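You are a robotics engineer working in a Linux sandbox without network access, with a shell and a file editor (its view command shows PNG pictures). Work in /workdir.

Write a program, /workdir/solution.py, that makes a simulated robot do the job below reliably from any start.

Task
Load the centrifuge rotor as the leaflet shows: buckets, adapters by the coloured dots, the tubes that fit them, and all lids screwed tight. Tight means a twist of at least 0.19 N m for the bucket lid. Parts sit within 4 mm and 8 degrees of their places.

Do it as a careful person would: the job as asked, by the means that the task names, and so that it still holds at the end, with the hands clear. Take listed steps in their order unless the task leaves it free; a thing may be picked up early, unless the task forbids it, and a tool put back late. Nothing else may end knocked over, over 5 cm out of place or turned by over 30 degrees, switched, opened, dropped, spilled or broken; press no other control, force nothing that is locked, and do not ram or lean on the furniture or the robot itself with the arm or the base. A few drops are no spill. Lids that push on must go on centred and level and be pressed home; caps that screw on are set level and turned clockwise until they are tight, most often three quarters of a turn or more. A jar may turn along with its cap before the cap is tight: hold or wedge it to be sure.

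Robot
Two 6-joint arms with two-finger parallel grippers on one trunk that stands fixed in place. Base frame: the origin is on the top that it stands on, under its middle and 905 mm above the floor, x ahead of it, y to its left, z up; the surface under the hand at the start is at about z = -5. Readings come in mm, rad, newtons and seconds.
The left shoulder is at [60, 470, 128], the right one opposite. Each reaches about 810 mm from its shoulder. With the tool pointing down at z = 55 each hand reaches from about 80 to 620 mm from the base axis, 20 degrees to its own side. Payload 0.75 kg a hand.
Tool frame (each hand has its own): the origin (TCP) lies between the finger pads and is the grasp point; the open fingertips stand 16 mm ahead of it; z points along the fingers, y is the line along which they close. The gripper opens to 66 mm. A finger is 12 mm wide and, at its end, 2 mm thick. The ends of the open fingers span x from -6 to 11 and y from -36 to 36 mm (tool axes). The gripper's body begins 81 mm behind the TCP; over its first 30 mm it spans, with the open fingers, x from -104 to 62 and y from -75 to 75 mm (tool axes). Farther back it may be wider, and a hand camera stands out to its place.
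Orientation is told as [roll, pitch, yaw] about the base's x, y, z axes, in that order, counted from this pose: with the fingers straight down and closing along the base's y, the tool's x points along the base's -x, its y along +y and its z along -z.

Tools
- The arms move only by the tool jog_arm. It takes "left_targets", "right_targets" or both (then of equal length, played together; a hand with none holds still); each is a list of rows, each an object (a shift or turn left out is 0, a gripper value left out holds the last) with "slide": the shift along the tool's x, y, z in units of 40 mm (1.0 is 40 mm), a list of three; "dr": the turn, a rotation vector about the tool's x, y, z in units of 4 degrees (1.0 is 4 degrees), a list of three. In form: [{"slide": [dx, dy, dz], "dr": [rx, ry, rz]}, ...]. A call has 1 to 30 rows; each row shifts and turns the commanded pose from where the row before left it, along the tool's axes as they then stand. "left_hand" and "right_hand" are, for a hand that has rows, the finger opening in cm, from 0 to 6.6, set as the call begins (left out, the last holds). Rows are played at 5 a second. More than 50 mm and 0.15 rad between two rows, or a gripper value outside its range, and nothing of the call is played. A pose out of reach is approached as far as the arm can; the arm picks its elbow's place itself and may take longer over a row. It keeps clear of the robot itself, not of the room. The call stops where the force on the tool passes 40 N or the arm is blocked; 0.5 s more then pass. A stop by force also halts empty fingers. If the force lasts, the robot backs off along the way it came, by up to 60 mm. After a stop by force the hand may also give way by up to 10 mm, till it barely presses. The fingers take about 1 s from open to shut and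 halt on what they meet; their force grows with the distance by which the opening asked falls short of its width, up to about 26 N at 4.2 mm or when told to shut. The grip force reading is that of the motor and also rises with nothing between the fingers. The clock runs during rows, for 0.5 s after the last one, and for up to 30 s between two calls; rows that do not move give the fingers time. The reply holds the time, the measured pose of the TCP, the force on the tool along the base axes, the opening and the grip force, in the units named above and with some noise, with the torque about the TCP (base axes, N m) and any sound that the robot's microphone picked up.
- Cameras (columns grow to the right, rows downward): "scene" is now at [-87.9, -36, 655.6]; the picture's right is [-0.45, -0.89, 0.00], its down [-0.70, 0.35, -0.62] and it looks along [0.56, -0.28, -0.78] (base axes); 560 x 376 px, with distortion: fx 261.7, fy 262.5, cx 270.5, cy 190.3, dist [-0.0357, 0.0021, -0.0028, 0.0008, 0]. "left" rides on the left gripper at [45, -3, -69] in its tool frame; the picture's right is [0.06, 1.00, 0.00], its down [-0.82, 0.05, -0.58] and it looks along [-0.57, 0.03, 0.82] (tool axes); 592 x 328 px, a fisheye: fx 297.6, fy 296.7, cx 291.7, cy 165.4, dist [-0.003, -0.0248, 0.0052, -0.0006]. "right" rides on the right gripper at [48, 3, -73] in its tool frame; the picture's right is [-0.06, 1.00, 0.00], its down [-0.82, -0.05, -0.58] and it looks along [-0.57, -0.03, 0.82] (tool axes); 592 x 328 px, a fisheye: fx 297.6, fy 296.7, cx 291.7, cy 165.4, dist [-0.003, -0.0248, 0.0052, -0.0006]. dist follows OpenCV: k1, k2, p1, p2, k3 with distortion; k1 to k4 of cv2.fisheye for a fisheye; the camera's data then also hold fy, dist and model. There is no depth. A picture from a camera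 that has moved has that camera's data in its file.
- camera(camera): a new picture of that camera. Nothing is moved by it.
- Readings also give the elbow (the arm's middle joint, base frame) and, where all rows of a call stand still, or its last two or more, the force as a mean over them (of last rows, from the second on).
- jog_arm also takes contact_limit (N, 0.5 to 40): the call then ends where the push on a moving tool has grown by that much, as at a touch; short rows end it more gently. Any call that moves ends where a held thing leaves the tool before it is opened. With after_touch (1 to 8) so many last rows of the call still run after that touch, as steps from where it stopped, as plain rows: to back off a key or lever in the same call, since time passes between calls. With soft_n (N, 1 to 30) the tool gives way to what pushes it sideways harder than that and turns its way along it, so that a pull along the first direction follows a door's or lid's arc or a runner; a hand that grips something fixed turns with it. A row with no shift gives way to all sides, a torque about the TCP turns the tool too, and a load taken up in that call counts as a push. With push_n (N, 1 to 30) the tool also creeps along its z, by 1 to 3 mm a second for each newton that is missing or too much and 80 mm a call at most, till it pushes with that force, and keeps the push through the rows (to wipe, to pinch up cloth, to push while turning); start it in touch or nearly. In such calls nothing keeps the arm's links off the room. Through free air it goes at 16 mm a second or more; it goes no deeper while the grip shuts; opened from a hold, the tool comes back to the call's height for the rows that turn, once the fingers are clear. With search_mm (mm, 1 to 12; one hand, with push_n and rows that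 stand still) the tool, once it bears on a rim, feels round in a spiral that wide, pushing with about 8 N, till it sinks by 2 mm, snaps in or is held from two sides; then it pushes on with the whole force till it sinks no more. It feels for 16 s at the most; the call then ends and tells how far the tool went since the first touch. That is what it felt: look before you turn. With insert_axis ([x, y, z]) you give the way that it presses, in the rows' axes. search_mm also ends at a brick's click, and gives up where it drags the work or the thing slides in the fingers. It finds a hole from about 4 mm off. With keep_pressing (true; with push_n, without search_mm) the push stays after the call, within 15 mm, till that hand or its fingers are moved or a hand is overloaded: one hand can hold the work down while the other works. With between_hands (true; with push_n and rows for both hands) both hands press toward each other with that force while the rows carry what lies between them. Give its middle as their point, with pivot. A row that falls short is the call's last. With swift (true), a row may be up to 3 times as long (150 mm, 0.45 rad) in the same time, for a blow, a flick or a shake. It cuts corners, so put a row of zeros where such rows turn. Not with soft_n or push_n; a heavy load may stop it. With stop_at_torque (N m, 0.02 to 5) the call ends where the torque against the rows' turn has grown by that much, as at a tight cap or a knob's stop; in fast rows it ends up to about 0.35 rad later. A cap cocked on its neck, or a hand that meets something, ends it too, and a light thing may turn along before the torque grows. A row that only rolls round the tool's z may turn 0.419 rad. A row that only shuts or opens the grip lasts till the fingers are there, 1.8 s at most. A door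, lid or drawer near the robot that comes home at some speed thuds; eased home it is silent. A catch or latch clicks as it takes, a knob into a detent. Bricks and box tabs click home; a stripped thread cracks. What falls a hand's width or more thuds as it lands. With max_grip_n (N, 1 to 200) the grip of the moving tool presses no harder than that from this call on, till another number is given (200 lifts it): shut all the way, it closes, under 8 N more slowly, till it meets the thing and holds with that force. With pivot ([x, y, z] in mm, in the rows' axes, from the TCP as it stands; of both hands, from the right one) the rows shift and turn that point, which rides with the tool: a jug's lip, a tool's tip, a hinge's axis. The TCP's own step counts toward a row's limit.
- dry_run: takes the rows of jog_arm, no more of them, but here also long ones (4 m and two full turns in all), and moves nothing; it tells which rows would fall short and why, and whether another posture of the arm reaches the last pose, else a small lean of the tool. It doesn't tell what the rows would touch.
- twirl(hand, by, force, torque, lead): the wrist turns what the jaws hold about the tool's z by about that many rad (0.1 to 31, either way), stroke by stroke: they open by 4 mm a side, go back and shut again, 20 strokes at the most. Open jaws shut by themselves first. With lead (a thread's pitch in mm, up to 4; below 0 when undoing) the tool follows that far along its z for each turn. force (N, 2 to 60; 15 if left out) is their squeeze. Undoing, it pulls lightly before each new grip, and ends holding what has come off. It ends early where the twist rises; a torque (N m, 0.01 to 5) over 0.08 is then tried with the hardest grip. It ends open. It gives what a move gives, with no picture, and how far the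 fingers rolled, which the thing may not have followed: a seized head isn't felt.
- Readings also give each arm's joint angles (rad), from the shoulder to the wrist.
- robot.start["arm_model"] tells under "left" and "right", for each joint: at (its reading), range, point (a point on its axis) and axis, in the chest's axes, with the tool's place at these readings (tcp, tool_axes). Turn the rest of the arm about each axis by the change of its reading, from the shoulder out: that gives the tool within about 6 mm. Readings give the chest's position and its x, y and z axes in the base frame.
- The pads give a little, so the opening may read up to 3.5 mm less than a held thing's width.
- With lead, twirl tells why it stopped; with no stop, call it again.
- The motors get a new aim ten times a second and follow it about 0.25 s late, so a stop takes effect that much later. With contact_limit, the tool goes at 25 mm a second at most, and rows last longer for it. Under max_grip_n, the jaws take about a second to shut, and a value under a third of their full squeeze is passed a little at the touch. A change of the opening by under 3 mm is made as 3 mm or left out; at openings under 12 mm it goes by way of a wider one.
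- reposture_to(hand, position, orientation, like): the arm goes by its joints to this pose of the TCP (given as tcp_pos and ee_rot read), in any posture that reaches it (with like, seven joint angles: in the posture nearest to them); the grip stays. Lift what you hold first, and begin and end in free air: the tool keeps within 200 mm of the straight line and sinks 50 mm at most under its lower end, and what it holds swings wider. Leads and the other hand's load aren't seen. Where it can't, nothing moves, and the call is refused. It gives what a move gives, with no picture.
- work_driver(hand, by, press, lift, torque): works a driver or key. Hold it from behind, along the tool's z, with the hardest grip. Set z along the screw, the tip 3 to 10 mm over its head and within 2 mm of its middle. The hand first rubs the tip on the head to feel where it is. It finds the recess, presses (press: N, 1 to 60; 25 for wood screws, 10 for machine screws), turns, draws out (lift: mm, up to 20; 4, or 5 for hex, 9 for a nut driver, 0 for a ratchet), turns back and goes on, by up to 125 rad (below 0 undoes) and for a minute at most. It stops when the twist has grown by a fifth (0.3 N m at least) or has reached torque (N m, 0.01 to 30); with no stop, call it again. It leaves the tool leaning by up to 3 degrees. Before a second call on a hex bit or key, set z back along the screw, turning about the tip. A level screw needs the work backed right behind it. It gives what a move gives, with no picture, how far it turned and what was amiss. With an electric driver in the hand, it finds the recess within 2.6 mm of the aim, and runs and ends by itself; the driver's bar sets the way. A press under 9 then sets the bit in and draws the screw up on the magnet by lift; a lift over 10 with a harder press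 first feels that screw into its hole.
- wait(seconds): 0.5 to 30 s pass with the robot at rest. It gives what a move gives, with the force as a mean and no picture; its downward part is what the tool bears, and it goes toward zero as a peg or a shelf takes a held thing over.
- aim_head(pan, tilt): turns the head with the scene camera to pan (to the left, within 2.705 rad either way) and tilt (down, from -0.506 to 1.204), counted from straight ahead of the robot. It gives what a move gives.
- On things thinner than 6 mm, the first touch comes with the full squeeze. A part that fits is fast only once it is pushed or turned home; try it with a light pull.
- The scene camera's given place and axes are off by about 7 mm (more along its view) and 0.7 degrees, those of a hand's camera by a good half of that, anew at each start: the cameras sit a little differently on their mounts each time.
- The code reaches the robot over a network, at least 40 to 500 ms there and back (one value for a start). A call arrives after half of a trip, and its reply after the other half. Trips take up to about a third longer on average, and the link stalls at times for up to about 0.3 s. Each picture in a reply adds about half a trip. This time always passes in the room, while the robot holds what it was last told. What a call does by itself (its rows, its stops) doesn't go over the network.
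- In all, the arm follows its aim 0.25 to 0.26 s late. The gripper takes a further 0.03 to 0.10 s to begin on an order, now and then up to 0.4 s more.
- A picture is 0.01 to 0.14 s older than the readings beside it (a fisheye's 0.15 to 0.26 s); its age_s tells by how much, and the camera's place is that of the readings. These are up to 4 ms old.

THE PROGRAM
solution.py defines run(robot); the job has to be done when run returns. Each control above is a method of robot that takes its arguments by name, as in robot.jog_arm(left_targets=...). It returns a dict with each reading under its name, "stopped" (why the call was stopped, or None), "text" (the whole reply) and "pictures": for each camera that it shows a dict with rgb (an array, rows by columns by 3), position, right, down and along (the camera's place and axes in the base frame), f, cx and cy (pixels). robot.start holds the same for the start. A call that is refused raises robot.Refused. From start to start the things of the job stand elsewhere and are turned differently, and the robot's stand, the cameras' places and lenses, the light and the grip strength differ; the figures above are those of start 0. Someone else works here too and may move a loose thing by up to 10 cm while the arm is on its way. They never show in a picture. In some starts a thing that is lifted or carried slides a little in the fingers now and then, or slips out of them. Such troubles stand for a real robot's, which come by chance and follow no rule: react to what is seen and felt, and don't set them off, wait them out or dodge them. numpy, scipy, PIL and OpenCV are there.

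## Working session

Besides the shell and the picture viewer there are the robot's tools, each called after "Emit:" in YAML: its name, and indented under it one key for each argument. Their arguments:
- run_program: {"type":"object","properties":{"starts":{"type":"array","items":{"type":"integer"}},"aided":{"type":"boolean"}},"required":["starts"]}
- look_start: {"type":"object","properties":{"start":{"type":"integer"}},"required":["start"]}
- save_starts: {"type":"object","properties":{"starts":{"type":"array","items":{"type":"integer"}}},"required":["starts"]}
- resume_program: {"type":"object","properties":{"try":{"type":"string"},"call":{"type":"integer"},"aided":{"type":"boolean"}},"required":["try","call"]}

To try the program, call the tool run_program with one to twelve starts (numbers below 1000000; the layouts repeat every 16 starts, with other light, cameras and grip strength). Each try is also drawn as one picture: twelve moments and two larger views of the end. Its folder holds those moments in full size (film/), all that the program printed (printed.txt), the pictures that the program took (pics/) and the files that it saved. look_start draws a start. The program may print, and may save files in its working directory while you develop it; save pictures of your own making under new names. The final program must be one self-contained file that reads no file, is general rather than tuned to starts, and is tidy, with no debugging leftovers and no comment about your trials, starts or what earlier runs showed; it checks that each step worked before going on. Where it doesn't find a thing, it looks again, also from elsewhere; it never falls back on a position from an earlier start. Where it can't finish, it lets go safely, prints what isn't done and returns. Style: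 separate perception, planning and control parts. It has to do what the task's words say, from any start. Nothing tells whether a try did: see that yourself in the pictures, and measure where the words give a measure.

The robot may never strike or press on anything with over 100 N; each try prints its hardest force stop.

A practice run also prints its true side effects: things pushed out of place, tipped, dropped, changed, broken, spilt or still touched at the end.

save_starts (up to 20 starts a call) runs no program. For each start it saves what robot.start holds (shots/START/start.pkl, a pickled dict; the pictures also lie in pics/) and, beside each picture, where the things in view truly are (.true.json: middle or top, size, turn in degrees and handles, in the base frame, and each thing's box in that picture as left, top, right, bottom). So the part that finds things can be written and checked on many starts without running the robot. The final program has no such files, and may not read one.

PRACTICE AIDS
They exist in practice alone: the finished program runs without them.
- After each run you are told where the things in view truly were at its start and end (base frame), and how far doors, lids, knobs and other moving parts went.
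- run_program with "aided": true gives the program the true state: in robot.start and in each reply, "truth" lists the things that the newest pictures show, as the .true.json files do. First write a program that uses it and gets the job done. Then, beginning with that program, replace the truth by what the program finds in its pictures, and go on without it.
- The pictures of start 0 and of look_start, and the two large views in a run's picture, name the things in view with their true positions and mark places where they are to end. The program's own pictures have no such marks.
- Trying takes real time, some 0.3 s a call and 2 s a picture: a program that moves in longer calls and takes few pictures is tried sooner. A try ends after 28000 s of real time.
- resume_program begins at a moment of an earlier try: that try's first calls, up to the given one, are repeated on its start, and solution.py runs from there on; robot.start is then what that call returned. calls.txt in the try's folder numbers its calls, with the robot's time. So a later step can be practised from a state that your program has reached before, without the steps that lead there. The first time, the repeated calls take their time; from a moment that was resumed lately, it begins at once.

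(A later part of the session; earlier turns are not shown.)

```bash
cd /workdir && cat src/a_geometry.py src/b_parts.py
```

```text
"""Load a swing-out centrifuge rotor: buckets, adapters, tubes, then the lids, screwed tight.

Lengths are in mm and angles in rad; a pose is a 4x4 matrix. The world frame is the robot's
base frame with z = 0 on the tray. A part's own frame has its origin in the middle of its foot.
"""
from contextlib import suppress
from dataclasses import dataclass, field
from itertools import product

import cv2
import numpy as np
from scipy.linalg import block_diag
from scipy.spatial.transform import Rotation

# ======================================================================================
# Geometry
# ======================================================================================

UP = np.array([0.0, 0.0, 1.0])
DOWN = np.diag([-1.0, 1.0, -1.0])


def norm(vector):
    return np.linalg.norm(vector, axis=-1)


def unit(vector):
    vector = np.asarray(vector, float)
    return vector / (norm(vector)[..., None] + 1e-12)


def wrap(angle):
    return (angle + np.pi) % (2 * np.pi) - np.pi


def bearing(vector):
    return np.arctan2(vector[1], vector[0])


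def rot_x(angle):
    c, s = np.cos(angle), np.sin(angle)
    return np.array([[1, 0, 0], [0, c, -s], [0, s, c]])


def rot_y(angle):
    c, s = np.cos(angle), np.sin(angle)
    return np.array([[c, 0, s], [0, 1, 0], [-s, 0, c]])


def rot_z(angle):
    c, s = np.cos(angle), np.sin(angle)
    return np.array([[c, -s, 0], [s, c, 0], [0, 0, 1]])


def make_pose(rotation=np.eye(3), position=(0, 0, 0)):
    pose = np.eye(4)
    pose[:3, :3], pose[:3, 3] = rotation, position
    return pose


def shift(x=0.0, y=0.0, z=0.0):
    return make_pose(position=(x, y, z))


def spin(angle):
    return make_pose(rot_z(angle))


def inverse(pose):
    return make_pose(pose[:3, :3].T, -pose[:3, :3].T @ pose[:3, 3])


def apply(pose, points):
    return np.asarray(points, float) @ pose[:3, :3].T + pose[:3, 3]


def nudged(pose, step):
    """The pose shifted by step[:3] and turned about its own origin by step[3:]."""
    turn = cv2.Rodrigues(np.asarray(step[3:], float))[0]
    return make_pose(turn @ pose[:3, :3], pose[:3, 3] + step[:3])


def offset(pose, reference):
    """The step that nudges the reference onto the pose."""
    turn = Rotation.from_matrix(pose[:3, :3] @ reference[:3, :3].T).as_rotvec()
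    return np.r_[pose[:3, 3] - reference[:3, 3], turn]


def step_map(rotation, lever):
    """Maps a small step to what it is at the end of the lever, then turns it by the rotation."""
    matrix = np.eye(6)
    matrix[:3, 3:] = np.cross(lever, np.eye(3))
    return np.kron(np.eye(2), rotation) @ matrix


def slant(pose, reference=np.eye(4)):
    """The angle between the z axes of two poses."""
    return np.arccos(np.clip(pose[:3, 2] @ reference[:3, 2], -1, 1))


def grid(*axes):
    return np.stack(np.meshgrid(*axes), -1).reshape(-1, len(axes))


def spots_around(centre, ahead, aside, step):
    return centre[:2] + grid(np.arange(-ahead, ahead + 1, step), np.arange(-aside, aside + 1, step))


# ======================================================================================
# The robot's arms
# ======================================================================================

UPPER_ARM = np.array([59.55, 0.0, 300.0])
FOREARM = 300.0
HAND_LENGTH = 199.7
FLANGE = np.array([[0.0, 0, 1], [0, 1, 0], [-1, 0, 0]])
JOINT_MIN = np.array([-3.0, -1.3, 0.42, -2.6, 0.2, -2.98])
JOINT_MAX = np.array([3.0, 1.19, 2.9, 2.6, 2.16, 2.98])
SHOULDERS = {"left": np.array([60.0, 470, 128]), "right": np.array([60.0, -470, 128])}
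FULL_OPENING = 66.0
FINGER_OUTLINE = np.array([[-34, 9, -70], [-2, 0, 16], [9, 0, 16], [9, 2, 16], [16, 18, -20],
                           [20, 22, -22], [21, 40, -22], [23, 48, -32], [30, 60, -70]])


def forward(joints):
    """The tool's pose as seen from the shoulder."""
    upper = rot_z(joints[0]) @ rot_y(joints[1])
    fore = upper @ rot_y(joints[2] - np.pi / 2)
    tool = fore @ rot_x(joints[3]) @ rot_y(joints[4]) @ rot_x(joints[5]) @ FLANGE
    return make_pose(tool, upper @ UPPER_ARM + fore[:, 0] * FOREARM + tool[:, 2] * HAND_LENGTH)


def backward(tool):
    """The joint angles for a tool pose; the elbow comes out straight if it is too far."""
    wrist = tool[:3, 3] - tool[:3, 2] * HAND_LENGTH
    upper, kink = norm(UPPER_ARM), np.arctan2(UPPER_ARM[0], UPPER_ARM[2])
    cosine = (wrist @ wrist - upper ** 2 - FOREARM ** 2) / (2 * upper * FOREARM)
    bend = np.arccos(np.clip(cosine, -1, 1))
    waist = bearing(wrist)
    shoulder = (np.arctan2(norm(wrist[:2]), wrist[2]) - kink
                - np.arctan2(FOREARM * np.sin(bend), upper + FOREARM * np.cos(bend)))
    fore = rot_z(waist) @ rot_y(shoulder + bend + kink - np.pi / 2)
    hand = fore.T @ tool[:3, :3] @ FLANGE.T
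    return np.array([waist, shoulder, bend + kink, np.arctan2(hand[1, 0], -hand[2, 0]),
                     np.arccos(np.clip(hand[0, 0], -1, 1)), np.arctan2(hand[0, 1], hand[0, 2])])


# ======================================================================================
# The parts
# ======================================================================================

DARKER, ANY, LIGHTER = -1, 0, 1
COLOUR_CUES = {"bright": 2, "orange": 3, "blue": 4, "yellow": 5, "broth": 6}


@dataclass(frozen=True)
class Shape:
    """A round part. An edge's cue tells what the picture turns to on crossing it inward."""
    colour: str
    height: float
    barrels: tuple      # (bottom, top, radius); the first is the one to grip
    rings: tuple        # round edges: (height, radius, cue)
    walls: tuple        # side outlines: (bottom, top, radius, cue)
    flanks: tuple = ()  # what shows in place of the walls and the last ring when it is seen broadside

    @property
    def radius(self):
        return self.barrels[0][2]

    @property
    def coloured(self):
        """The bottom and the top of the stretch that has the colour."""
        return self.barrels[0][0] * (self.colour == "orange"), self.height


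def adapter_shape(colour, bore):
    own = COLOUR_CUES[colour]
    return Shape(colour, 90, ((3, 88.2, 21.5),),
                 ((90, 21.5, own), (88, bore, DARKER), (2.6, 21.3, own)), ((4, 88, 21.5, own),))


def tube_shape(cap, body, cone):
    orange, bright, broth = (COLOUR_CUES[colour] for colour in ("orange", "bright", "broth"))
    return Shape("orange", 114.5, ((104, 114.5, cap), (cone, 104, body), (0, cone, body / 2)),
                 ((114.5, cap, orange), (104, cap, orange), (cone, body, bright)),
                 ((cone + 5, 100, body, bright),),
                 ((105.5, 113, cap, orange), (cone + 3, 45, body - 1.3, broth), (47, 72, body - 1.3, broth)))


SHAPES = {
    "rotor": Shape("dark", 10.2, ((2, 10.2, 99.7),), ((10.2, 99.7, ANY), (1.7, 99.7, DARKER)), ()),
    "bucket": Shape("dark", 78, ((67, 78, 24.5), (3.1, 67, 25.6)),
                    ((78, 23.2, DARKER), (3.1, 25.6, ANY)), ((5, 64, 25.6, ANY),)),
    "blue adapter": adapter_shape("blue", 14.75),
    "yellow adapter": adapter_shape("yellow", 8.75),
    "wide tube": tube_shape(16.8, 13.8, 15),
    "slim tube": tube_shape(10.8, 7.8, 15.5),
    "lid": Shape("clear", 61.2, ((11.4, 61.2, 27.2), (0, 11.4, 28.6)),
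                 ((61.2, 27.2, ANY), (0, 28.6, DARKER), (11.4, 28.6, LIGHTER)),
                 ((14, 60, 27.2, ANY),)),
}
WANTED = {"rotor": 1, "blue adapter": 2, "yellow adapter": 2, "wide tube": 2, "slim tube": 2,
          "bucket": 4, "lid": 4}

PIN_HEIGHT, PIN_RADIUS, PIN_END = 45.7, 3.5, 35.6
HUB_HALF, HUB_TOP = 35.4, 67.3
DOT_PLACE, DOT_RADIUS = 24.0, 7.85
FORK_INNER, FORK_OUTER, FORK_END = 27.4, 36.6, 85.0
SLOT_PLACE = 68.0
RACK_FLOOR, RACK_TOP = 4.0, 40.0

STANDING = [np.eye(4)]
LYING = make_pose(rot_y(np.pi / 2))
WAYS_TO_REST = (STANDING, [make_pose(DOWN)], [spin(angle) @ LYING for angle in np.radians(np.arange(0, 360, 10))])


def rested(kind, pose):
    """The nearest pose in which a part rests on the tray: on an end or lying; a tube stands in the rack."""
    shape, axis = SHAPES[kind], pose[:3, 2]
    level = unit(axis * (UP if abs(axis[2]) > 0.7 else 1 - UP))
    pose = nudged(pose, np.r_[0, 0, 0, np.cross(axis, level)])
    pose[2, 3] = (shape.radius * norm(level[:2]) + shape.height * (level[2] < 0)
                  + RACK_FLOOR * (level[2] > 0 and kind.endswith("tube")))
    return pose


def look_alikes(kind, pose):
    """Poses that leave a part's coloured stretch in place: end for end or, if it lies, turned round."""
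    half = np.mean(SHAPES[kind].coloured)
    if abs(pose[2, 2]) > 0.7:
        return [pose @ shift(z=2 * half) @ make_pose(DOWN)]
    centre = shift(*apply(pose, UP * half))
    return [centre @ spin(turn) @ inverse(centre) @ pose for turn in np.radians(np.arange(0, 360, 2))]


def ring_edges(height, radius, cue, count, centre=(0, 0)):
    """Edge samples are rows of point, tangent, inward direction and cue."""
    angle = np.arange(count) * 2 * np.pi / count
    c, s, zero = np.cos(angle), np.sin(angle), np.zeros(count)
    return np.stack([centre[0] + radius * c, centre[1] + radius * s, zero + height,
                     -s, c, zero, -c, -s, zero, zero + cue], 1)


def line_edges(start, end, inward, cue, count):
    rest = np.r_[unit(np.subtract(end, start)), inward, cue]
    return np.hstack([np.linspace(start, end, count), np.tile(rest, (count, 1))])


def wall_edges(bottom, top, radius, cue, eye, count):
    spread = np.arccos(min(radius / (norm(eye[:2]) + 1e-9), 1))
    sides = [rot_z(bearing(eye) + sign * spread)[:, 0] for sign in (1, -1)]
    return np.vstack([line_edges(side * radius + UP * bottom, side * radius + UP * top,
                                 -side, cue, count) for side in sides])


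def moved_edges(pose, edges):
    turn = pose[:3, :3].T
    return np.hstack([apply(pose, edges[:, :3]), edges[:, 3:6] @ turn, edges[:, 6:9] @ turn,
                      edges[:, 9:]])


def pin_edges(eye):
    edges = []
    for sign in (1, -1):
        pin = make_pose(rot_x(sign * np.pi / 2), UP * PIN_HEIGHT)
        sides = wall_edges(28, PIN_END - 1, PIN_RADIUS, ANY, apply(inverse(pin), eye), 5)
        edges.append(moved_edges(pin, np.vstack([sides, ring_edges(PIN_END, PIN_RADIUS, ANY, 8)])))
    return np.vstack(edges)


def hub_edges():
    quarter = [ring_edges(HUB_TOP + 0.3, DOT_RADIUS, ANY, 16, (DOT_PLACE, 0)),
               line_edges((HUB_HALF, -23, HUB_TOP), (HUB_HALF, 23, HUB_TOP), (-1, 0, 0), LIGHTER, 9)]
    for y, inward in ((FORK_INNER, 1), (FORK_OUTER, -1), (-FORK_INNER, -1), (-FORK_OUTER, 1)):
        quarter.append(line_edges((41, y, HUB_TOP), (56, y, HUB_TOP), (0, inward, 0), LIGHTER, 4))
    return np.vstack([moved_edges(spin(k * np.pi / 2), np.vstack(quarter)) for k in range(4)])


HUB_EDGES = hub_edges()
HUB_BOXES = [(30, HUB_TOP, -HUB_HALF, HUB_HALF, -HUB_HALF, HUB_HALF)] + [
    (42, HUB_TOP, *box) for band in ((FORK_INNER, FORK_OUTER), (-FORK_OUTER, -FORK_INNER))
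    for box in ((-FORK_END, FORK_END, *band), (*band, -FORK_END, FORK_END))]


def edges_of(kind, eye):
    """All edge samples of a part as seen from the eye, both in the part's frame."""
    shape = SHAPES[kind]
    (top, *lower), walls = shape.rings, shape.walls
    if shape.flanks and norm(eye[:2]) > 1.3 * abs(eye[2] - shape.height / 2):
        lower, walls = lower[:-1], shape.flanks
    if eye[2] < shape.height:
        # From the side, the top's outer rim shows, and so does the end of the foot's chamfer.
        top = shape.height, shape.radius, top[2]
        lower = [(height * (height > 5), radius, cue if height < eye[2] else ANY) for height, radius, cue in lower]
    edges = [ring_edges(*ring, int(36 + 0.7 * ring[1])) for ring in [top] + lower]
    if shape.colour != "dark" and eye[2] > shape.height:
        # The near half of the top's rim is a mere crease and hardly shows.
        edges[0] = edges[0][((edges[0][:, :3] - eye) * edges[0][:, 6:9]).sum(1) < 0]
    edges += [wall_edges(*wall, eye, 12) for wall in walls]
    if kind == "bucket":
        edges.append(pin_edges(eye))
    if kind == "rotor":
        edges.append(HUB_EDGES)
    return np.vstack(edges)


def hidden_by(kind, points, eye, margin):
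    """Which of the points the part, swollen by the margin, hides from the eye."""
    ray = eye - points + 1e-9

    def slab(axis, low, high):
        ends = (np.array([[low - margin], [high + margin]]) - points[:, axis]) / ray[:, axis]
        return ends.min(0), ends.max(0)

    def disc(radius):
        a, b = (ray[:, :2] ** 2).sum(1), (ray[:, :2] * points[:, :2]).sum(1)
        c = (points[:, :2] ** 2).sum(1) - (radius + margin) ** 2
        root = np.sqrt(np.maximum(b * b - a * c, 0))
        return (-b - root) / a, (-b + root) / a

    solids = [(slab(2, bottom, top), disc(radius)) for bottom, top, radius in SHAPES[kind].barrels]
    if kind == "rotor":
        solids += [(slab(2, *box[:2]), slab(0, *box[2:4]), slab(1, *box[4:])) for box in HUB_BOXES]
    hidden = np.zeros(len(points), bool)
    for spans in map(np.array, solids):
        hidden |= np.maximum(spans[:, 0].max(0), 0) < np.minimum(spans[:, 1].min(0), 1)
    return hidden
```

```bash
cd /workdir && sed -n 1,330p src/c_perception.py
```

```text
# ======================================================================================
# Perception
# ======================================================================================


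class Lens:
    """Maps points in a camera's frame to pixels."""

    def __init__(self, picture):
        self.focal = np.array([picture["f"], picture.get("fy", picture["f"])])
        self.centre = np.array([picture["cx"], picture["cy"]])
        self.terms = np.r_[picture.get("dist", ()), np.zeros(5)]
        self.fisheye = picture.get("model") == "fisheye"

    def project(self, points):
        k = self.terms
        if self.fisheye:
            radius = np.hypot(points[..., 0], points[..., 1]) + 1e-9
            angle = np.arctan2(radius, points[..., 2])
            a2 = np.minimum(angle ** 2, 2.2)
            bent = angle * (1 + a2 * (k[0] + a2 * (k[1] + a2 * (k[2] + a2 * k[3]))))
            flat = points[..., :2] * (bent / radius)[..., None]
        else:
            depth = np.maximum(points[..., 2], 1)
            x, y = points[..., 0] / depth, points[..., 1] / depth
            r2 = np.minimum(x * x + y * y, 4)
            gain = 1 + r2 * (k[0] + r2 * (k[1] + r2 * k[4]))
            flat = np.stack([x * gain + 2 * k[2] * x * y + k[3] * (r2 + 2 * x * x),
                             y * gain + 2 * k[3] * x * y + k[2] * (r2 + 2 * y * y)], -1)
        return flat * self.focal + self.centre


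def sample(image, pixels):
    """The image's values at pixels given in an array of any shape."""
    shape = pixels.shape[:-1]
    table = pixels.reshape(-1, shape[-1], 2).astype(np.float32)
    values = cv2.remap(image, table, None, cv2.INTER_LINEAR, borderMode=cv2.BORDER_REPLICATE)
    return values.reshape(shape + image.shape[2:])


def ramp(value, low, high):
    return np.clip((value - low) / (high - low), 0, 1)


def likeness(rgb, colour):
    """How much white-balanced pixels look like the named colour, from 0 to 1."""
    red, green, blue = np.moveaxis(np.log(rgb + 8), -1, 0)
    grey = rgb.mean(-1)
    if colour == "bright":
        return ramp(grey, 30, 55)
    if colour == "yellow":
        return ramp(green - blue, 0.15, 0.7) * ramp(red - green, 0.5, 0.35)
    if colour == "orange":
        return ramp(red - green, 0.2, 0.5)
    if colour == "broth":
        return ramp(red - blue, -0.1, 0.5)
    if colour == "blue":
        return ramp(blue - red, 0.3, 0.8) * ramp(grey, 5, 15)
    plain = ramp(np.abs(blue - red), 0.7, 0.45)
    if colour == "dark":
        return ramp(grey, 100, 45) * np.maximum(plain, ramp(grey, 25, 15))
    return ramp(blue - red, -0.1, -0.01) * ramp(grey, 25, 45) * plain


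def step_strength(step, outside, inside, cues):
    """How strongly colour steps, and the colours on both sides of them, agree with their cues."""
    strength = np.where(np.abs(cues) == 1, cues * step.sum(-1) / np.sqrt(3), norm(step))
    for colour, cue in COLOUR_CUES.items():
        these = np.broadcast_to(cues == cue, strength.shape)
        if these.any():
            gain = likeness(inside[these], colour) - (colour != "bright") * likeness(outside[these], colour)
            # The broth in a tube stands out by its hue alone.
            strength[these] = 35 * gain if colour == "broth" else strength[these] * ramp(gain, 0.02, 0.15)
    return strength


@dataclass
class Outline:
    """Visible edge samples: points in the camera's frame, their pixels and inward normals."""
    points: np.ndarray
    pixels: np.ndarray
    normals: np.ndarray
    cues: np.ndarray


@dataclass
class Fit:
    """A part's pose in the camera's frame, and how many of how many edge samples bear it out."""
    seen_at: np.ndarray
    match: float = 0.0
    count: int = 0

    @property
    def support(self):
        return self.count * (self.match - 0.45)


class View:
    """One picture, white-balanced, with the rig and the reading that it was taken at."""

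    def __init__(self, picture, rig, reading, opening=None):
        self.lens, self.rig, self.reading = Lens(picture), rig, reading
        image = cv2.GaussianBlur(np.asarray(picture["rgb"], np.float32), (0, 0), 0.7)
        some = image[::4, ::4].reshape(-1, 3)
        white = np.median(some[some.sum(1) >= np.percentile(some.sum(1), 60)], 0)
        self.image = image * (140 / (white + 1))
        self.grain = np.percentile(norm(self.image[::4, 2::4] - self.image[::4, :-2:4]), 40) / 2
        self.blurred = {}
        rows, columns = np.indices(image.shape[:2])
        self.usable = np.zeros(image.shape[:2], np.uint8)
        self.usable[4:-4, 4:-4] = 1
        if self.lens.fisheye:
            radius = np.hypot(columns - self.lens.centre[0], rows - self.lens.centre[1])
            self.usable[radius > image.shape[1] / 2] = 0
        if opening is not None:
            self._blank_fingers(opening)

    def _blank_fingers(self, opening):
        outline = np.vstack(np.linspace(FINGER_OUTLINE, np.roll(FINGER_OUTLINE, -1, 0), 8, axis=1))
        for side in (1, -1):
            finger = apply(inverse(self.rig.mount()), (outline + [0, opening / 2, 0]) * [1, side, 1])
            polygon = [np.round(self.lens.project(finger)).astype(np.int32)]
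            cv2.fillPoly(self.usable, polygon, 0)
            cv2.polylines(self.usable, polygon, True, 0, 7)

    def blank(self, balls):
        """Leave out the part of the picture that balls (x, y, z, radius) cover."""
        points = apply(inverse(self.rig.camera(self.reading)), balls[:, :3])
        sizes = self.lens.focal[0] * balls[:, 3] * norm(points) / np.maximum(points[:, 2], 1) ** 2
        for pixel, size, depth in zip(self.lens.project(points), sizes, points[:, 2]):
            if depth > 150:
                cv2.circle(self.usable, (int(pixel[0]), int(pixel[1])), int(size), 0, -1)

    def outline(self, thing, seen_at, others=(), edges=None):
        """The visible edges of a thing; others are (kind, pose) pairs, all in the camera's frame."""
        eye = inverse(seen_at)[:3, 3]
        edges = edges_of(thing.kind, eye) if edges is None else edges
        hidden = hidden_by(thing.kind, edges[:, :3], eye, -0.3) & (edges[:, 9] != COLOUR_CUES["broth"])
        edges = moved_edges(seen_at, edges[(edges[:, 2] >= thing.sunk) & ~hidden])
        if len(edges):
            edges = edges[sample(self.usable, self.lens.project(edges[:, :3])) > 0]
        for other, pose in others if len(edges) else ():
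            back = inverse(pose)
            edges = edges[~hidden_by(other, apply(back, edges[:, :3]), back[:3, 3], 1.0)]
        points = edges[:, :3]
        pixels = self.lens.project(points)
        normals = unit((self.lens.project(points + 0.1 * edges[:, 3:6]) - pixels)[:, ::-1] * [-1, 1])
        inward = self.lens.project(points + 0.1 * edges[:, 6:9]) - pixels
        normals *= np.where((inward * normals).sum(1) < 0, -1, 1)[:, None]
        return Outline(points, pixels, normals, edges[:, 9])

    def contrast(self, pixels, normals, cues, blur):
        """How well the picture bears out edges at these pixels, from 0 to 1 for each."""
        if blur not in self.blurred:
            self.blurred[blur] = cv2.GaussianBlur(self.image, (0, 0), blur)
        outer, inner = (sample(self.blurred[blur], pixels + way * blur * normals) for way in (-1.5, 1.5))
        strength = np.maximum(step_strength(inner - outer, outer, inner, cues), 0) / np.sqrt(2 * (outer + inner).mean(-1) + 1)
        return strength / (strength + 1.5) * sample(self.usable, pixels)

    def align(self, outlines, origin, covariance):
        """The likely rigid motion about the origin that best lays the outlines on the picture."""
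        points, normals, cues = (np.concatenate([getattr(o, name) for o in outlines])
                                 for name in ("points", "normals", "cues"))
        some = slice(None, None, len(points) // 160 + 1)
        values, vectors = np.linalg.eigh(covariance)
        root = vectors * np.sqrt(np.maximum(values, 0))
        random = np.random.default_rng(0)
        best = np.zeros((1, 6))
        for count, spread, blur in ((1500, 1.2, 3.0), (600, 0.35, 2.0), (400, 0.15, 1.3), (300, 0.07, 1.0)):
            draws = best[random.integers(len(best), size=count)] + spread * random.normal(size=(count, 6))
            draws = np.vstack([best, np.zeros(6), draws])
            steps = draws @ root.T
            turns = Rotation.from_rotvec(steps[:, 3:]).as_matrix().transpose(0, 2, 1)
            moved = (points[some] - origin) @ turns + (origin + steps[:, None, :3])
            score = self.contrast(self.lens.project(moved), normals[some], cues[some], blur).mean(1)
            best = draws[np.argsort(0.002 * (draws ** 2).sum(1) - score)[:8]]
        return nudged(shift(*origin), root @ best[0]) @ shift(*-origin)

    def nearest_edges(self, outline, reach):
        """For each sample, the distance along its normal to an edge, and that edge's weight."""
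        steps = np.arange(-reach - 3, reach + 3.01, 0.5)
        line = outline.pixels[:, None] + outline.normals[:, None] * steps[:, None]
        along = (outline.normals[:, ::-1] * [-1, 1])[:, None]
        profile = sum(sample(self.image, line + along * a) for a in (-1.5, -0.5, 0.5, 1.5)) / 4
        strength = step_strength((profile[:, 7:-4] - profile[:, 4:-7]) / 1.5, profile[:, :-11], profile[:, 11:],
                                 outline.cues[:, None])
        places = (steps[8:-5] + steps[5:-8]) / 2
        before, here, after = strength[:, :-2], strength[:, 1:-1], strength[:, 2:]
        peaks = np.where((here >= before) & (here > after), here * np.exp(-(places / reach) ** 2), 0)
        best = np.arange(len(peaks)), peaks.argmax(1)
        bend = np.minimum(before[best] - 2 * here[best] + after[best], -1e-9)
        distance = places[best[1]] + 0.25 * np.clip((before[best] - after[best]) / bend, -1, 1)
        floor = 0.7 + 1.2 * self.grain
        found = outline.pixels + outline.normals * distance[:, None]
        askew = norm(sample(self.image, found + 1.5 * along[:, 0]) - sample(self.image, found - 1.5 * along[:, 0]))
        parallel = ramp(askew / 3 / (np.abs(here[best]) + floor), 0.5, 0.25)
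        return distance, ramp(here[best], floor, floor + 3) * parallel * (peaks[best] > 0)

    def evidence(self, outline, seen_at, reach):
        """What the edges say about a part's pose: information, pull and the share that matches."""
        distance, weight = self.nearest_edges(outline, reach)
        slope = np.stack([((self.lens.project(outline.points + 0.01 * axis) - outline.pixels)
                           * outline.normals).sum(1) / 0.01 for axis in np.eye(3)], 1)
        rows = np.hstack([slope, np.cross(outline.points - seen_at[:3, 3], slope)])
        weighted = rows * (weight / (1 + (3.5 * distance / reach) ** 2) / 0.7 ** 2)[:, None]
        information, pull = rows.T @ weighted, weighted.T @ distance
        middle = outline.points.mean(0)
        blur = block_diag(np.eye(3) * (0.1 + 0.001 * norm(middle)) ** 2
                          + np.outer(middle, middle) * 0.007 ** 2, np.eye(3) * 0.004 ** 2)
        to_origin = step_map(np.eye(3), seen_at[:3, 3] - middle)
        soften = np.linalg.inv(np.eye(6) + information @ to_origin @ blur @ to_origin.T)
        return soften @ information, soften @ pull, np.mean(weight * (np.abs(distance) < 1.3))

    def fit(self, thing, seen_at, covariance, others, reaches=(6, 4, 2.5, 2)):
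        """Fit one thing to the edges near it, sought within so many pixels in each round."""
        start = seen_at
        for reach in reaches:
            outline = self.outline(thing, seen_at, others)
            if len(outline.cues) < 20:
                return Fit(start)
            information, pull, match = self.evidence(outline, seen_at, reach)
            pull = pull + information @ offset(seen_at, start)
            seen_at = nudged(start, np.linalg.solve(np.eye(6) + covariance @ information, covariance @ pull))
        return Fit(seen_at, match, len(outline.cues))

    def best_fit(self, thing, guesses, covariance, others):
        """The best of the fits from the most promising guesses."""
        outlines = [self.outline(thing, guess, others) for guess in guesses]
        scores = [np.sum(self.contrast(o.pixels, o.normals, o.cues, 2.0 if self.lens.fisheye else 1.0) - 0.2)
                  if len(o.cues) else 0 for o in outlines]
        fits = [self.fit(thing, guesses[index], covariance, others) for index in np.argsort(scores)[-6:]]
        return max(fits, key=lambda fit: fit.support)

    def silhouette_scores(self, kind, camera, feet, axis):
        """How well the part's colour fills its silhouette, for many places at once."""
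        (bottom, top), radius = SHAPES[kind].coloured, SHAPES[kind].radius
        middles = feet + axis * (bottom + top) / 2
        to_eye = camera[:3, 3] - middles
        axes = axis * np.where(to_eye @ axis < 0, -1, 1)[:, None]
        across = unit(np.cross(axes, to_eye))
        frames = np.stack([np.cross(across, axes), across, axes], 1)
        arc, wall = np.linspace(-1.3, 1.3, 7), np.linspace(-0.8, 0.8, 4)
        angle = np.r_[arc, arc + np.pi, np.full(4, 1.5), np.full(4, -1.5)]
        pattern = np.stack([np.cos(angle), np.sin(angle), np.r_[-np.ones(7), np.ones(7), wall, wall]], 1)
        band = np.maximum(1.3 * norm(to_eye) / self.lens.focal[0], 3.5)[:, None, None]

        def look(sizes):
            pixels = self.lens.project(apply(inverse(camera), middles[:, None] + (pattern * sizes) @ frames))
            return sample(self.image, pixels), sample(self.usable, pixels)

        size, colour = np.array([radius, radius, (top - bottom) / 2]), SHAPES[kind].colour
        (inner, _), (outer, usable), (core, _) = look(size - band), look(size + band), look(size / 2)
        if colour == "clear":
            step = likeness(inner, colour) * ramp(norm(inner - outer), 6, 26) - 0.45
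        else:
            step = likeness(inner, colour) - likeness(outer, colour)
        return (step * usable).mean(1) * np.sqrt(likeness(core, colour).mean(1))

    def pin_turn(self, bucket, seen_at, others):
        """The turn of a bucket about its axis that puts its pins where the picture shows them."""
        def score(turn):
            pose = seen_at @ spin(turn)
            pins = self.outline(bucket, pose, others, pin_edges(inverse(pose)[:3, 3]))
            if len(pins.cues) < 3:
                return 0
            distance, weight = self.nearest_edges(pins, 2.5)
            # A pin glints on its inside and has plain ground about it.
            mm = self.lens.focal[0] / norm(pins.points).mean()
            across = pins.pixels + np.multiply.outer([1.7 * mm, 0, -2.5, -2.5 - 1.5 * mm], pins.normals)
            texture = [1.5, 3, -2.25, -2.25] @ self.contrast(across, pins.normals, pins.cues, 0.6)
            return np.sum(weight * np.exp(-distance ** 2 / 2) + texture - 0.25)

        return max(np.radians(np.arange(-90, 90)), key=lambda turn: score(turn) - min(10 * abs(turn), 1.5))


class HeadRig:
    """The scene camera; its values are how far it truly sits from its given place."""
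    DOUBT = np.array([7, 7, 12, 0.012, 0.012, 0.012])
    DRIFT = np.array([0.5, 0.5, 0.5, 0.001, 0.001, 0.001])

    def __init__(self):
        self.values = np.zeros(6)
        self.slots = None

    def camera(self, reading, change=0.0):
        return reading @ nudged(np.eye(4), self.values + change)


class HandRig:
    """An arm with its camera; its values are the errors of joints, base, camera mount and tool."""
    DOUBT = np.repeat([0.012, 0.045, 6, 0.006, 3.5, 0.005, 0.5, 0.002], 3)
    DRIFT = np.repeat([1e-4, 2e-4, 0.05, 1e-4, 0.02, 2e-5, 0, 0], 3)
    SAG = slice(18, 24)

    def __init__(self, shoulder, given_mount):
        self.shoulder, self.given_mount = shoulder, given_mount
        self.values = np.zeros(24)
        self.slots = None

    def mount(self, change=0.0):
        return nudged(self.given_mount, (self.values + change)[12:18])

    def tool(self, joints, change=0.0):
        values = self.values + change
        base = nudged(shift(*self.shoulder), values[6:12])
        return nudged(base @ forward(joints + values[:6]), values[self.SAG])

    def camera(self, joints, change=0.0):
        return self.tool(joints, change) @ self.mount(change)

    def body(self, joints):
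        """Balls (x, y, z, radius) that cover the arm."""
        tool = self.tool(joints)
        knots = [(*self.shoulder, 70), (*(self.shoulder + rot_z(joints[0]) @ rot_y(joints[1]) @ UPPER_ARM), 70),
                 (*apply(tool, -UP * HAND_LENGTH), 55), (*apply(tool, (-15, 0, -100)), 95), (*tool[:3, 3], 45)]
        return np.vstack(np.linspace(knots[:-1], knots[1:], 8))

    def joints(self, tool):
        """The joint readings at which the tool truly has this pose."""
        base = nudged(shift(*self.shoulder), self.values[6:12])
        return backward(inverse(base) @ nudged(tool, -self.values[self.SAG])) - self.values[:6]

    def reaches(self, tool, spare=0.0):
        joints = self.joints(tool)
        return bool(np.all(joints > JOINT_MIN + spare) and np.all(joints < JOINT_MAX - spare / 3))


class Thing:
    """A part on the bench, in the hand or in the rotor."""
```

```bash
cd /workdir && sed -n 331,600p src/c_perception.py
```

```text
    def __init__(self, kind, pose=None, slots=None):
        self.kind, self.shape, self.pose, self.slots = kind, SHAPES[kind], pose, slots
        self.is_tube = kind.endswith("tube")
        self.sunk = (RACK_TOP - RACK_FLOOR) * self.is_tube      # how much of its lower end is out of sight
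        self.home = pose        # where it last stood
        self.held = False
        self.seated = False
        self.astray = False     # it has moved by itself, so that it may rest in any way
        self.misses = 0.0       # about how many whole views of it have failed to show it, in a row

    @property
    def lost(self):
        return self.misses > 1.2

    def lose(self):
        self.misses, self.astray = np.inf, True

    @property
    def top(self):
        return apply(self.pose, UP * self.shape.height)

    @property
    def middle(self):
        return apply(self.pose, UP * self.shape.height / 2)


class World:
    """Estimates the poses of the things and the errors of the rigs together (a Kalman filter)."""
    MATCH = 0.3

    def __init__(self, rigs):
        self.covariance = np.zeros((0, 0))
        self.things = []
        for rig in rigs:
            rig.slots = self._allot(rig.DOUBT)

    def _allot(self, doubt):
        first = len(self.covariance)
        self.covariance = block_diag(self.covariance, np.diag(np.square(doubt)))
        return np.arange(first, first + len(doubt))

    def _forget(self, slots, covariance):
        self.covariance[slots] = self.covariance[:, slots] = 0
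        self.covariance[np.ix_(slots, slots)] = covariance

    def of_kind(self, kind):
        return [thing for thing in self.things if thing.kind == kind]

    def add(self, kind, pose):
        thing = Thing(kind, pose, self._allot(np.ones(6)))
        self.things.append(thing)
        return thing

    def widen(self, things, doubt, frame=None):
        """Allow that the things have moved as one by the doubt, given along and about the frame's axes."""
        frame = shift(*things[0].pose[:3, 3]) if frame is None else frame
        slots = np.concatenate([thing.slots for thing in things])
        spread = np.vstack([step_map(frame[:3, :3], apply(inverse(frame), thing.pose[:3, 3])) * doubt
                            for thing in things])
        self.covariance[np.ix_(slots, slots)] += spread @ spread.T

    def loosen(self, thing, doubt, frame=None):
        """Trust the thing's pose only to within the doubt, whatever was known of it before."""
        self._forget(thing.slots, 0)
        self.widen([thing], doubt, frame)

    def loosen_resting(self, thing, distance):
        if thing.astray:
            self.loosen(thing, [distance, distance, 3, 0.04, 0.04, 0.08], shift(*thing.middle))
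        else:
            lean = 0.006 if thing.is_tube else 0.001
            self.loosen(thing, [distance, distance, 0.3, lean, lean, 0.08])

    def _in_camera(self, view, change=None):
        """The things' poses in the camera's frame, as they would be after this change of the estimate."""
        change = np.zeros(len(self.covariance)) if change is None else change
        back = inverse(view.rig.camera(view.reading, change[view.rig.slots]))
        riding = inverse(view.rig.camera(view.reading))
        return {thing: (riding if thing.held else back) @ nudged(thing.pose, change[thing.slots])
                for thing in self.things if not thing.lost}

    @staticmethod
    def _camera_slope(view, change):
        camera = view.rig.camera(view.reading, change)
        return camera, np.stack([offset(view.rig.camera(view.reading, change + 1e-5 * axis), camera) / 1e-5
                                 for axis in np.eye(len(change))], 1)

    @staticmethod
    def _in_front(thing, seen_at):
        """The other things that may hide some of this one."""
        def cone(body):
            middle = apply(seen_at[body], UP * body.shape.height / 2)
            size = np.hypot(body.shape.radius + 10, body.shape.height / 2)
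            return unit(middle), np.arcsin(min(size / norm(middle), 1))

        axis, width = cone(thing)
        cones = {other: cone(other) for other in seen_at if other is not thing}
        return [(other.kind, seen_at[other]) for other, (towards, wide) in cones.items()
                if towards @ axis > np.cos(width + wide)]

    def _outlines(self, view, seen_at, things):
        outlines = {thing: view.outline(thing, seen_at[thing], self._in_front(thing, seen_at))
                    for thing in things if thing in seen_at}
        return {thing: outline for thing, outline in outlines.items() if len(outline.cues) >= 20}

    def _first_guess(self, view, sought):
        """Lay the outlines roughly on the picture where the estimate is too unsure to follow edges."""
        rig = view.rig
        seen_at = self._in_camera(view)
        camera, slope = self._camera_slope(view, 0 * rig.values)
        into_camera = step_map(camera[:3, :3].T, np.zeros(3))
        slope = into_camera @ slope
        doubt = slope @ self.covariance[np.ix_(rig.slots, rig.slots)] @ slope.T
        if np.trace(doubt[3:, 3:]) > 0.012 ** 2 or np.trace(doubt[:3, :3]) > 3.0 ** 2:
            outlines = self._outlines(view, seen_at, [thing for thing in seen_at if not thing.held])
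            if outlines:
                motion = view.align(outlines.values(), np.zeros(3), doubt)
                seen_at = {thing: pose if thing.held else motion @ pose for thing, pose in seen_at.items()}
        for thing, outline in self._outlines(view, seen_at, sought).items():
            doubt = into_camera @ self.covariance[np.ix_(thing.slots, thing.slots)] @ into_camera.T
            others = self._in_front(thing, seen_at)
            aligned = view.align([outline], seen_at[thing][:3, 3], doubt) @ seen_at[thing]
            fits = [view.fit(thing, seen_at[thing], doubt, others, (2.5, 2, 2)),
                    view.fit(thing, seen_at[thing], doubt, others), view.fit(thing, aligned, doubt, others)]
            seen_at[thing] = fits[np.argmax([fit.support - 3 * rank for rank, fit in enumerate(fits)])].seen_at
        return seen_at

    def _weigh(self, view, evidence, seen_at, change):
        """One Gauss-Newton step on the estimate's change; also gives the covariance after it."""
        rig, size = view.rig, len(change)
        camera, slope = self._camera_slope(view, change[rig.slots])
        expected = self._in_camera(view, change)
        information, pull = np.zeros((size, size)), np.zeros(size)
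        for thing, (weight, towards, _) in evidence.items():
            by_rig = -step_map(camera[:3, :3].T, camera[:3, :3] @ expected[thing][:3, 3]) @ slope
            rows = np.hstack([by_rig * (not thing.held), step_map(camera[:3, :3].T, np.zeros(3))])
            slots = np.r_[rig.slots, thing.slots]
            miss = offset(expected[thing], seen_at[thing]) - rows @ change[slots]
            information[np.ix_(slots, slots)] += rows.T @ weight @ rows
            pull[slots] += rows.T @ (towards - weight @ miss)
        after = np.linalg.solve(np.eye(size) + self.covariance @ information, self.covariance)
        return after @ pull, (after + after.T) / 2

    def observe(self, view, sought=()):
        """Correct the estimate by one picture; tells how well each thing in view matches it."""
        rig = view.rig
        self.covariance[rig.slots, rig.slots] += rig.DRIFT ** 2
        if isinstance(rig, HandRig):
            before = rig.tool(view.reading)
            rig.values[rig.SAG] = 0
            self._forget(rig.slots[rig.SAG], np.diag(rig.DOUBT[rig.SAG] ** 2))
            for thing in self.things:
                if thing.held:
                    thing.pose = rig.tool(view.reading) @ inverse(before) @ thing.pose
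        seen_at = self._first_guess(view, sought)
        change, matches = np.zeros(len(self.covariance)), {}
        for reach, least in ((6, 0), (4, 0), (2.5, self.MATCH - 0.05), (2, self.MATCH)):
            evidence = {thing: view.evidence(outline, seen_at[thing], min(reach, 2.5) if thing in sought else reach)
                        for thing, outline in self._outlines(view, seen_at, seen_at).items()}
            matches = {thing: found[2] for thing, found in evidence.items()}
            evidence = {thing: found for thing, found in evidence.items() if matches[thing] >= least}
            for _ in range(2):
                change, after = self._weigh(view, evidence, seen_at, change)
            seen_at = self._in_camera(view, change)
        if max(matches.values(), default=0) > self.MATCH + 0.1:
            self.covariance = after
            rig.values += change[rig.slots]
            for thing, pose in seen_at.items():
                thing.pose = rig.camera(view.reading) @ pose
            self._count_misses(view, seen_at, matches)
        return matches

    def _count_misses(self, view, seen_at, matches):
        for thing, outline in self._outlines(view, seen_at, matches).items():
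            if matches[thing] > self.MATCH + 0.05:
                thing.misses = 0
            elif matches[thing] < (0.25 if view.lens.fisheye else 0.15) and not (thing.held or thing.seated):
                thing.misses += min(len(outline.cues) / 100, 1)

    def reconsider(self, view, things, motions):
        """Move the things by one of the motions if the last then fits the picture clearly better; tells if so."""
        thing, camera, seen_at = things[-1], view.rig.camera(view.reading), self._in_camera(view)
        others = self._in_front(thing, {t: pose for t, pose in seen_at.items() if t not in things[:-1]})
        others = [] if thing.held else others
        freedom = np.diag(np.repeat([2, 0.02], 3) ** 2)
        best = view.best_fit(thing, [inverse(camera) @ motion @ thing.pose for motion in motions], freedom, others)
        better = best.support > max(view.fit(thing, seen_at[thing], freedom, others).support, 0) + 10
        if better:
            self.move(things, camera @ best.seen_at @ inverse(thing.pose))
        return better

    @staticmethod
    def move(things, motion):
        for thing in things:
            thing.pose = motion @ thing.pose

    def aim_pins(self, view, bucket):
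        seen_at = self._in_camera(view)
        bucket.pose = bucket.pose @ spin(view.pin_turn(bucket, seen_at[bucket], self._in_front(bucket, seen_at)))

    def _candidates(self, view, kind, spots, attitudes):
        """Scores and poses of what looks like a part of this kind, resting in one of these attitudes."""
        shape, camera = SHAPES[kind], view.rig.camera(view.reading)
        known = [thing for thing in self.things if not (thing.lost or thing.seated and kind == "rotor")]
        others = [(other.kind, inverse(camera) @ other.pose) for other in known]

        def vacant(points):
            for other in known:
                points = points[norm(points[:, :2] - other.middle[:2]) > other.shape.radius + shape.radius - 10]
            return points

        def fitted(poses):
            freedom = step_map(camera[:3, :3].T, np.zeros(3)) * [5, 5, 2, 0.01, 0.01, 0.1]
            best = view.best_fit(Thing(kind), inverse(camera) @ poses, freedom @ freedom.T, others)
            return best, rested(kind, camera @ best.seen_at)

        spots = vacant(np.c_[spots, np.zeros(len(spots))])
        if not len(spots):
            return
        rests = [rested(kind, attitude @ shift(z=-np.mean(shape.coloured))) for attitude in attitudes]
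        scores = np.array([view.silhouette_scores(kind, camera, spots + rest[:3, 3], rest[:3, 2]) for rest in rests])
        for _ in range(16):
            colour = scores.max()
            if colour < 0.08:
                return
            near = norm(spots - spots[scores.max(0).argmax()]) < 1.2 * shape.radius + 5
            guesses = [shift(*spot) @ rest for rest, row in zip(rests, scores[:, near])
                       for spot in spots[near][np.argsort(-row)[:max(60 // len(rests), 4)]]]
            if kind == "rotor":
                *guesses, colour = self._read_dots(view, camera, guesses[0])
            fit, pose = fitted(guesses)
            if abs(pose[2, 2]) < 0.7:
                fit, pose = fitted(look_alikes(kind, pose))
            if (fit.count > 40 and fit.match > (0.55 if kind == "lid" else max(0.42, 0.95 - colour))
                    and len(vacant(apply(pose, [UP * shape.height / 2])))):
                yield fit.match + colour / 2, pose
            scores[:, near] = 0

    def search(self, view, kind, spots, ways=(STANDING,)):
        """Poses of parts of this kind at spots that no known thing takes up, best first."""
        found = [entry for attitudes in ways for entry in self._candidates(view, kind, spots, attitudes)]
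        poses, centre, radius = [], UP * np.mean(SHAPES[kind].coloured), SHAPES[kind].radius
        for _, pose in sorted(found, key=lambda entry: -entry[0]):
            if all(norm((apply(pose, centre) - apply(other, centre))[:2]) > 1.8 * radius for other in poses):
                poses.append(pose)
        return poses

    @staticmethod
    def _read_dots(view, camera, pose):
        """The rotor's pose with the blue dots on its x axis, and how clearly the dots show."""
        tries = grid(np.arange(-10, 11, 2), np.arange(-10, 11, 2), np.radians(np.arange(-90, 90, 3)))
        dot = ring_edges(0, DOT_RADIUS * 0.6, ANY, 6)[:, :3]
        scores = 0
        for quarter, colour in enumerate(("blue", "yellow") * 2):
            angle = tries[:, 2] + quarter * np.pi / 2
            centres = np.c_[tries[:, 0] + DOT_PLACE * np.cos(angle), tries[:, 1] + DOT_PLACE * np.sin(angle),
                            np.full(len(tries), HUB_TOP)]
            pixels = view.lens.project(apply(inverse(camera) @ pose, centres[:, None] + dot))
            scores = scores + likeness(sample(view.image, pixels), colour).mean(1) / 4
        x, y, yaw = tries[np.argmax(scores)]
        return pose @ shift(x, y) @ spin(yaw), np.max(scores)
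```

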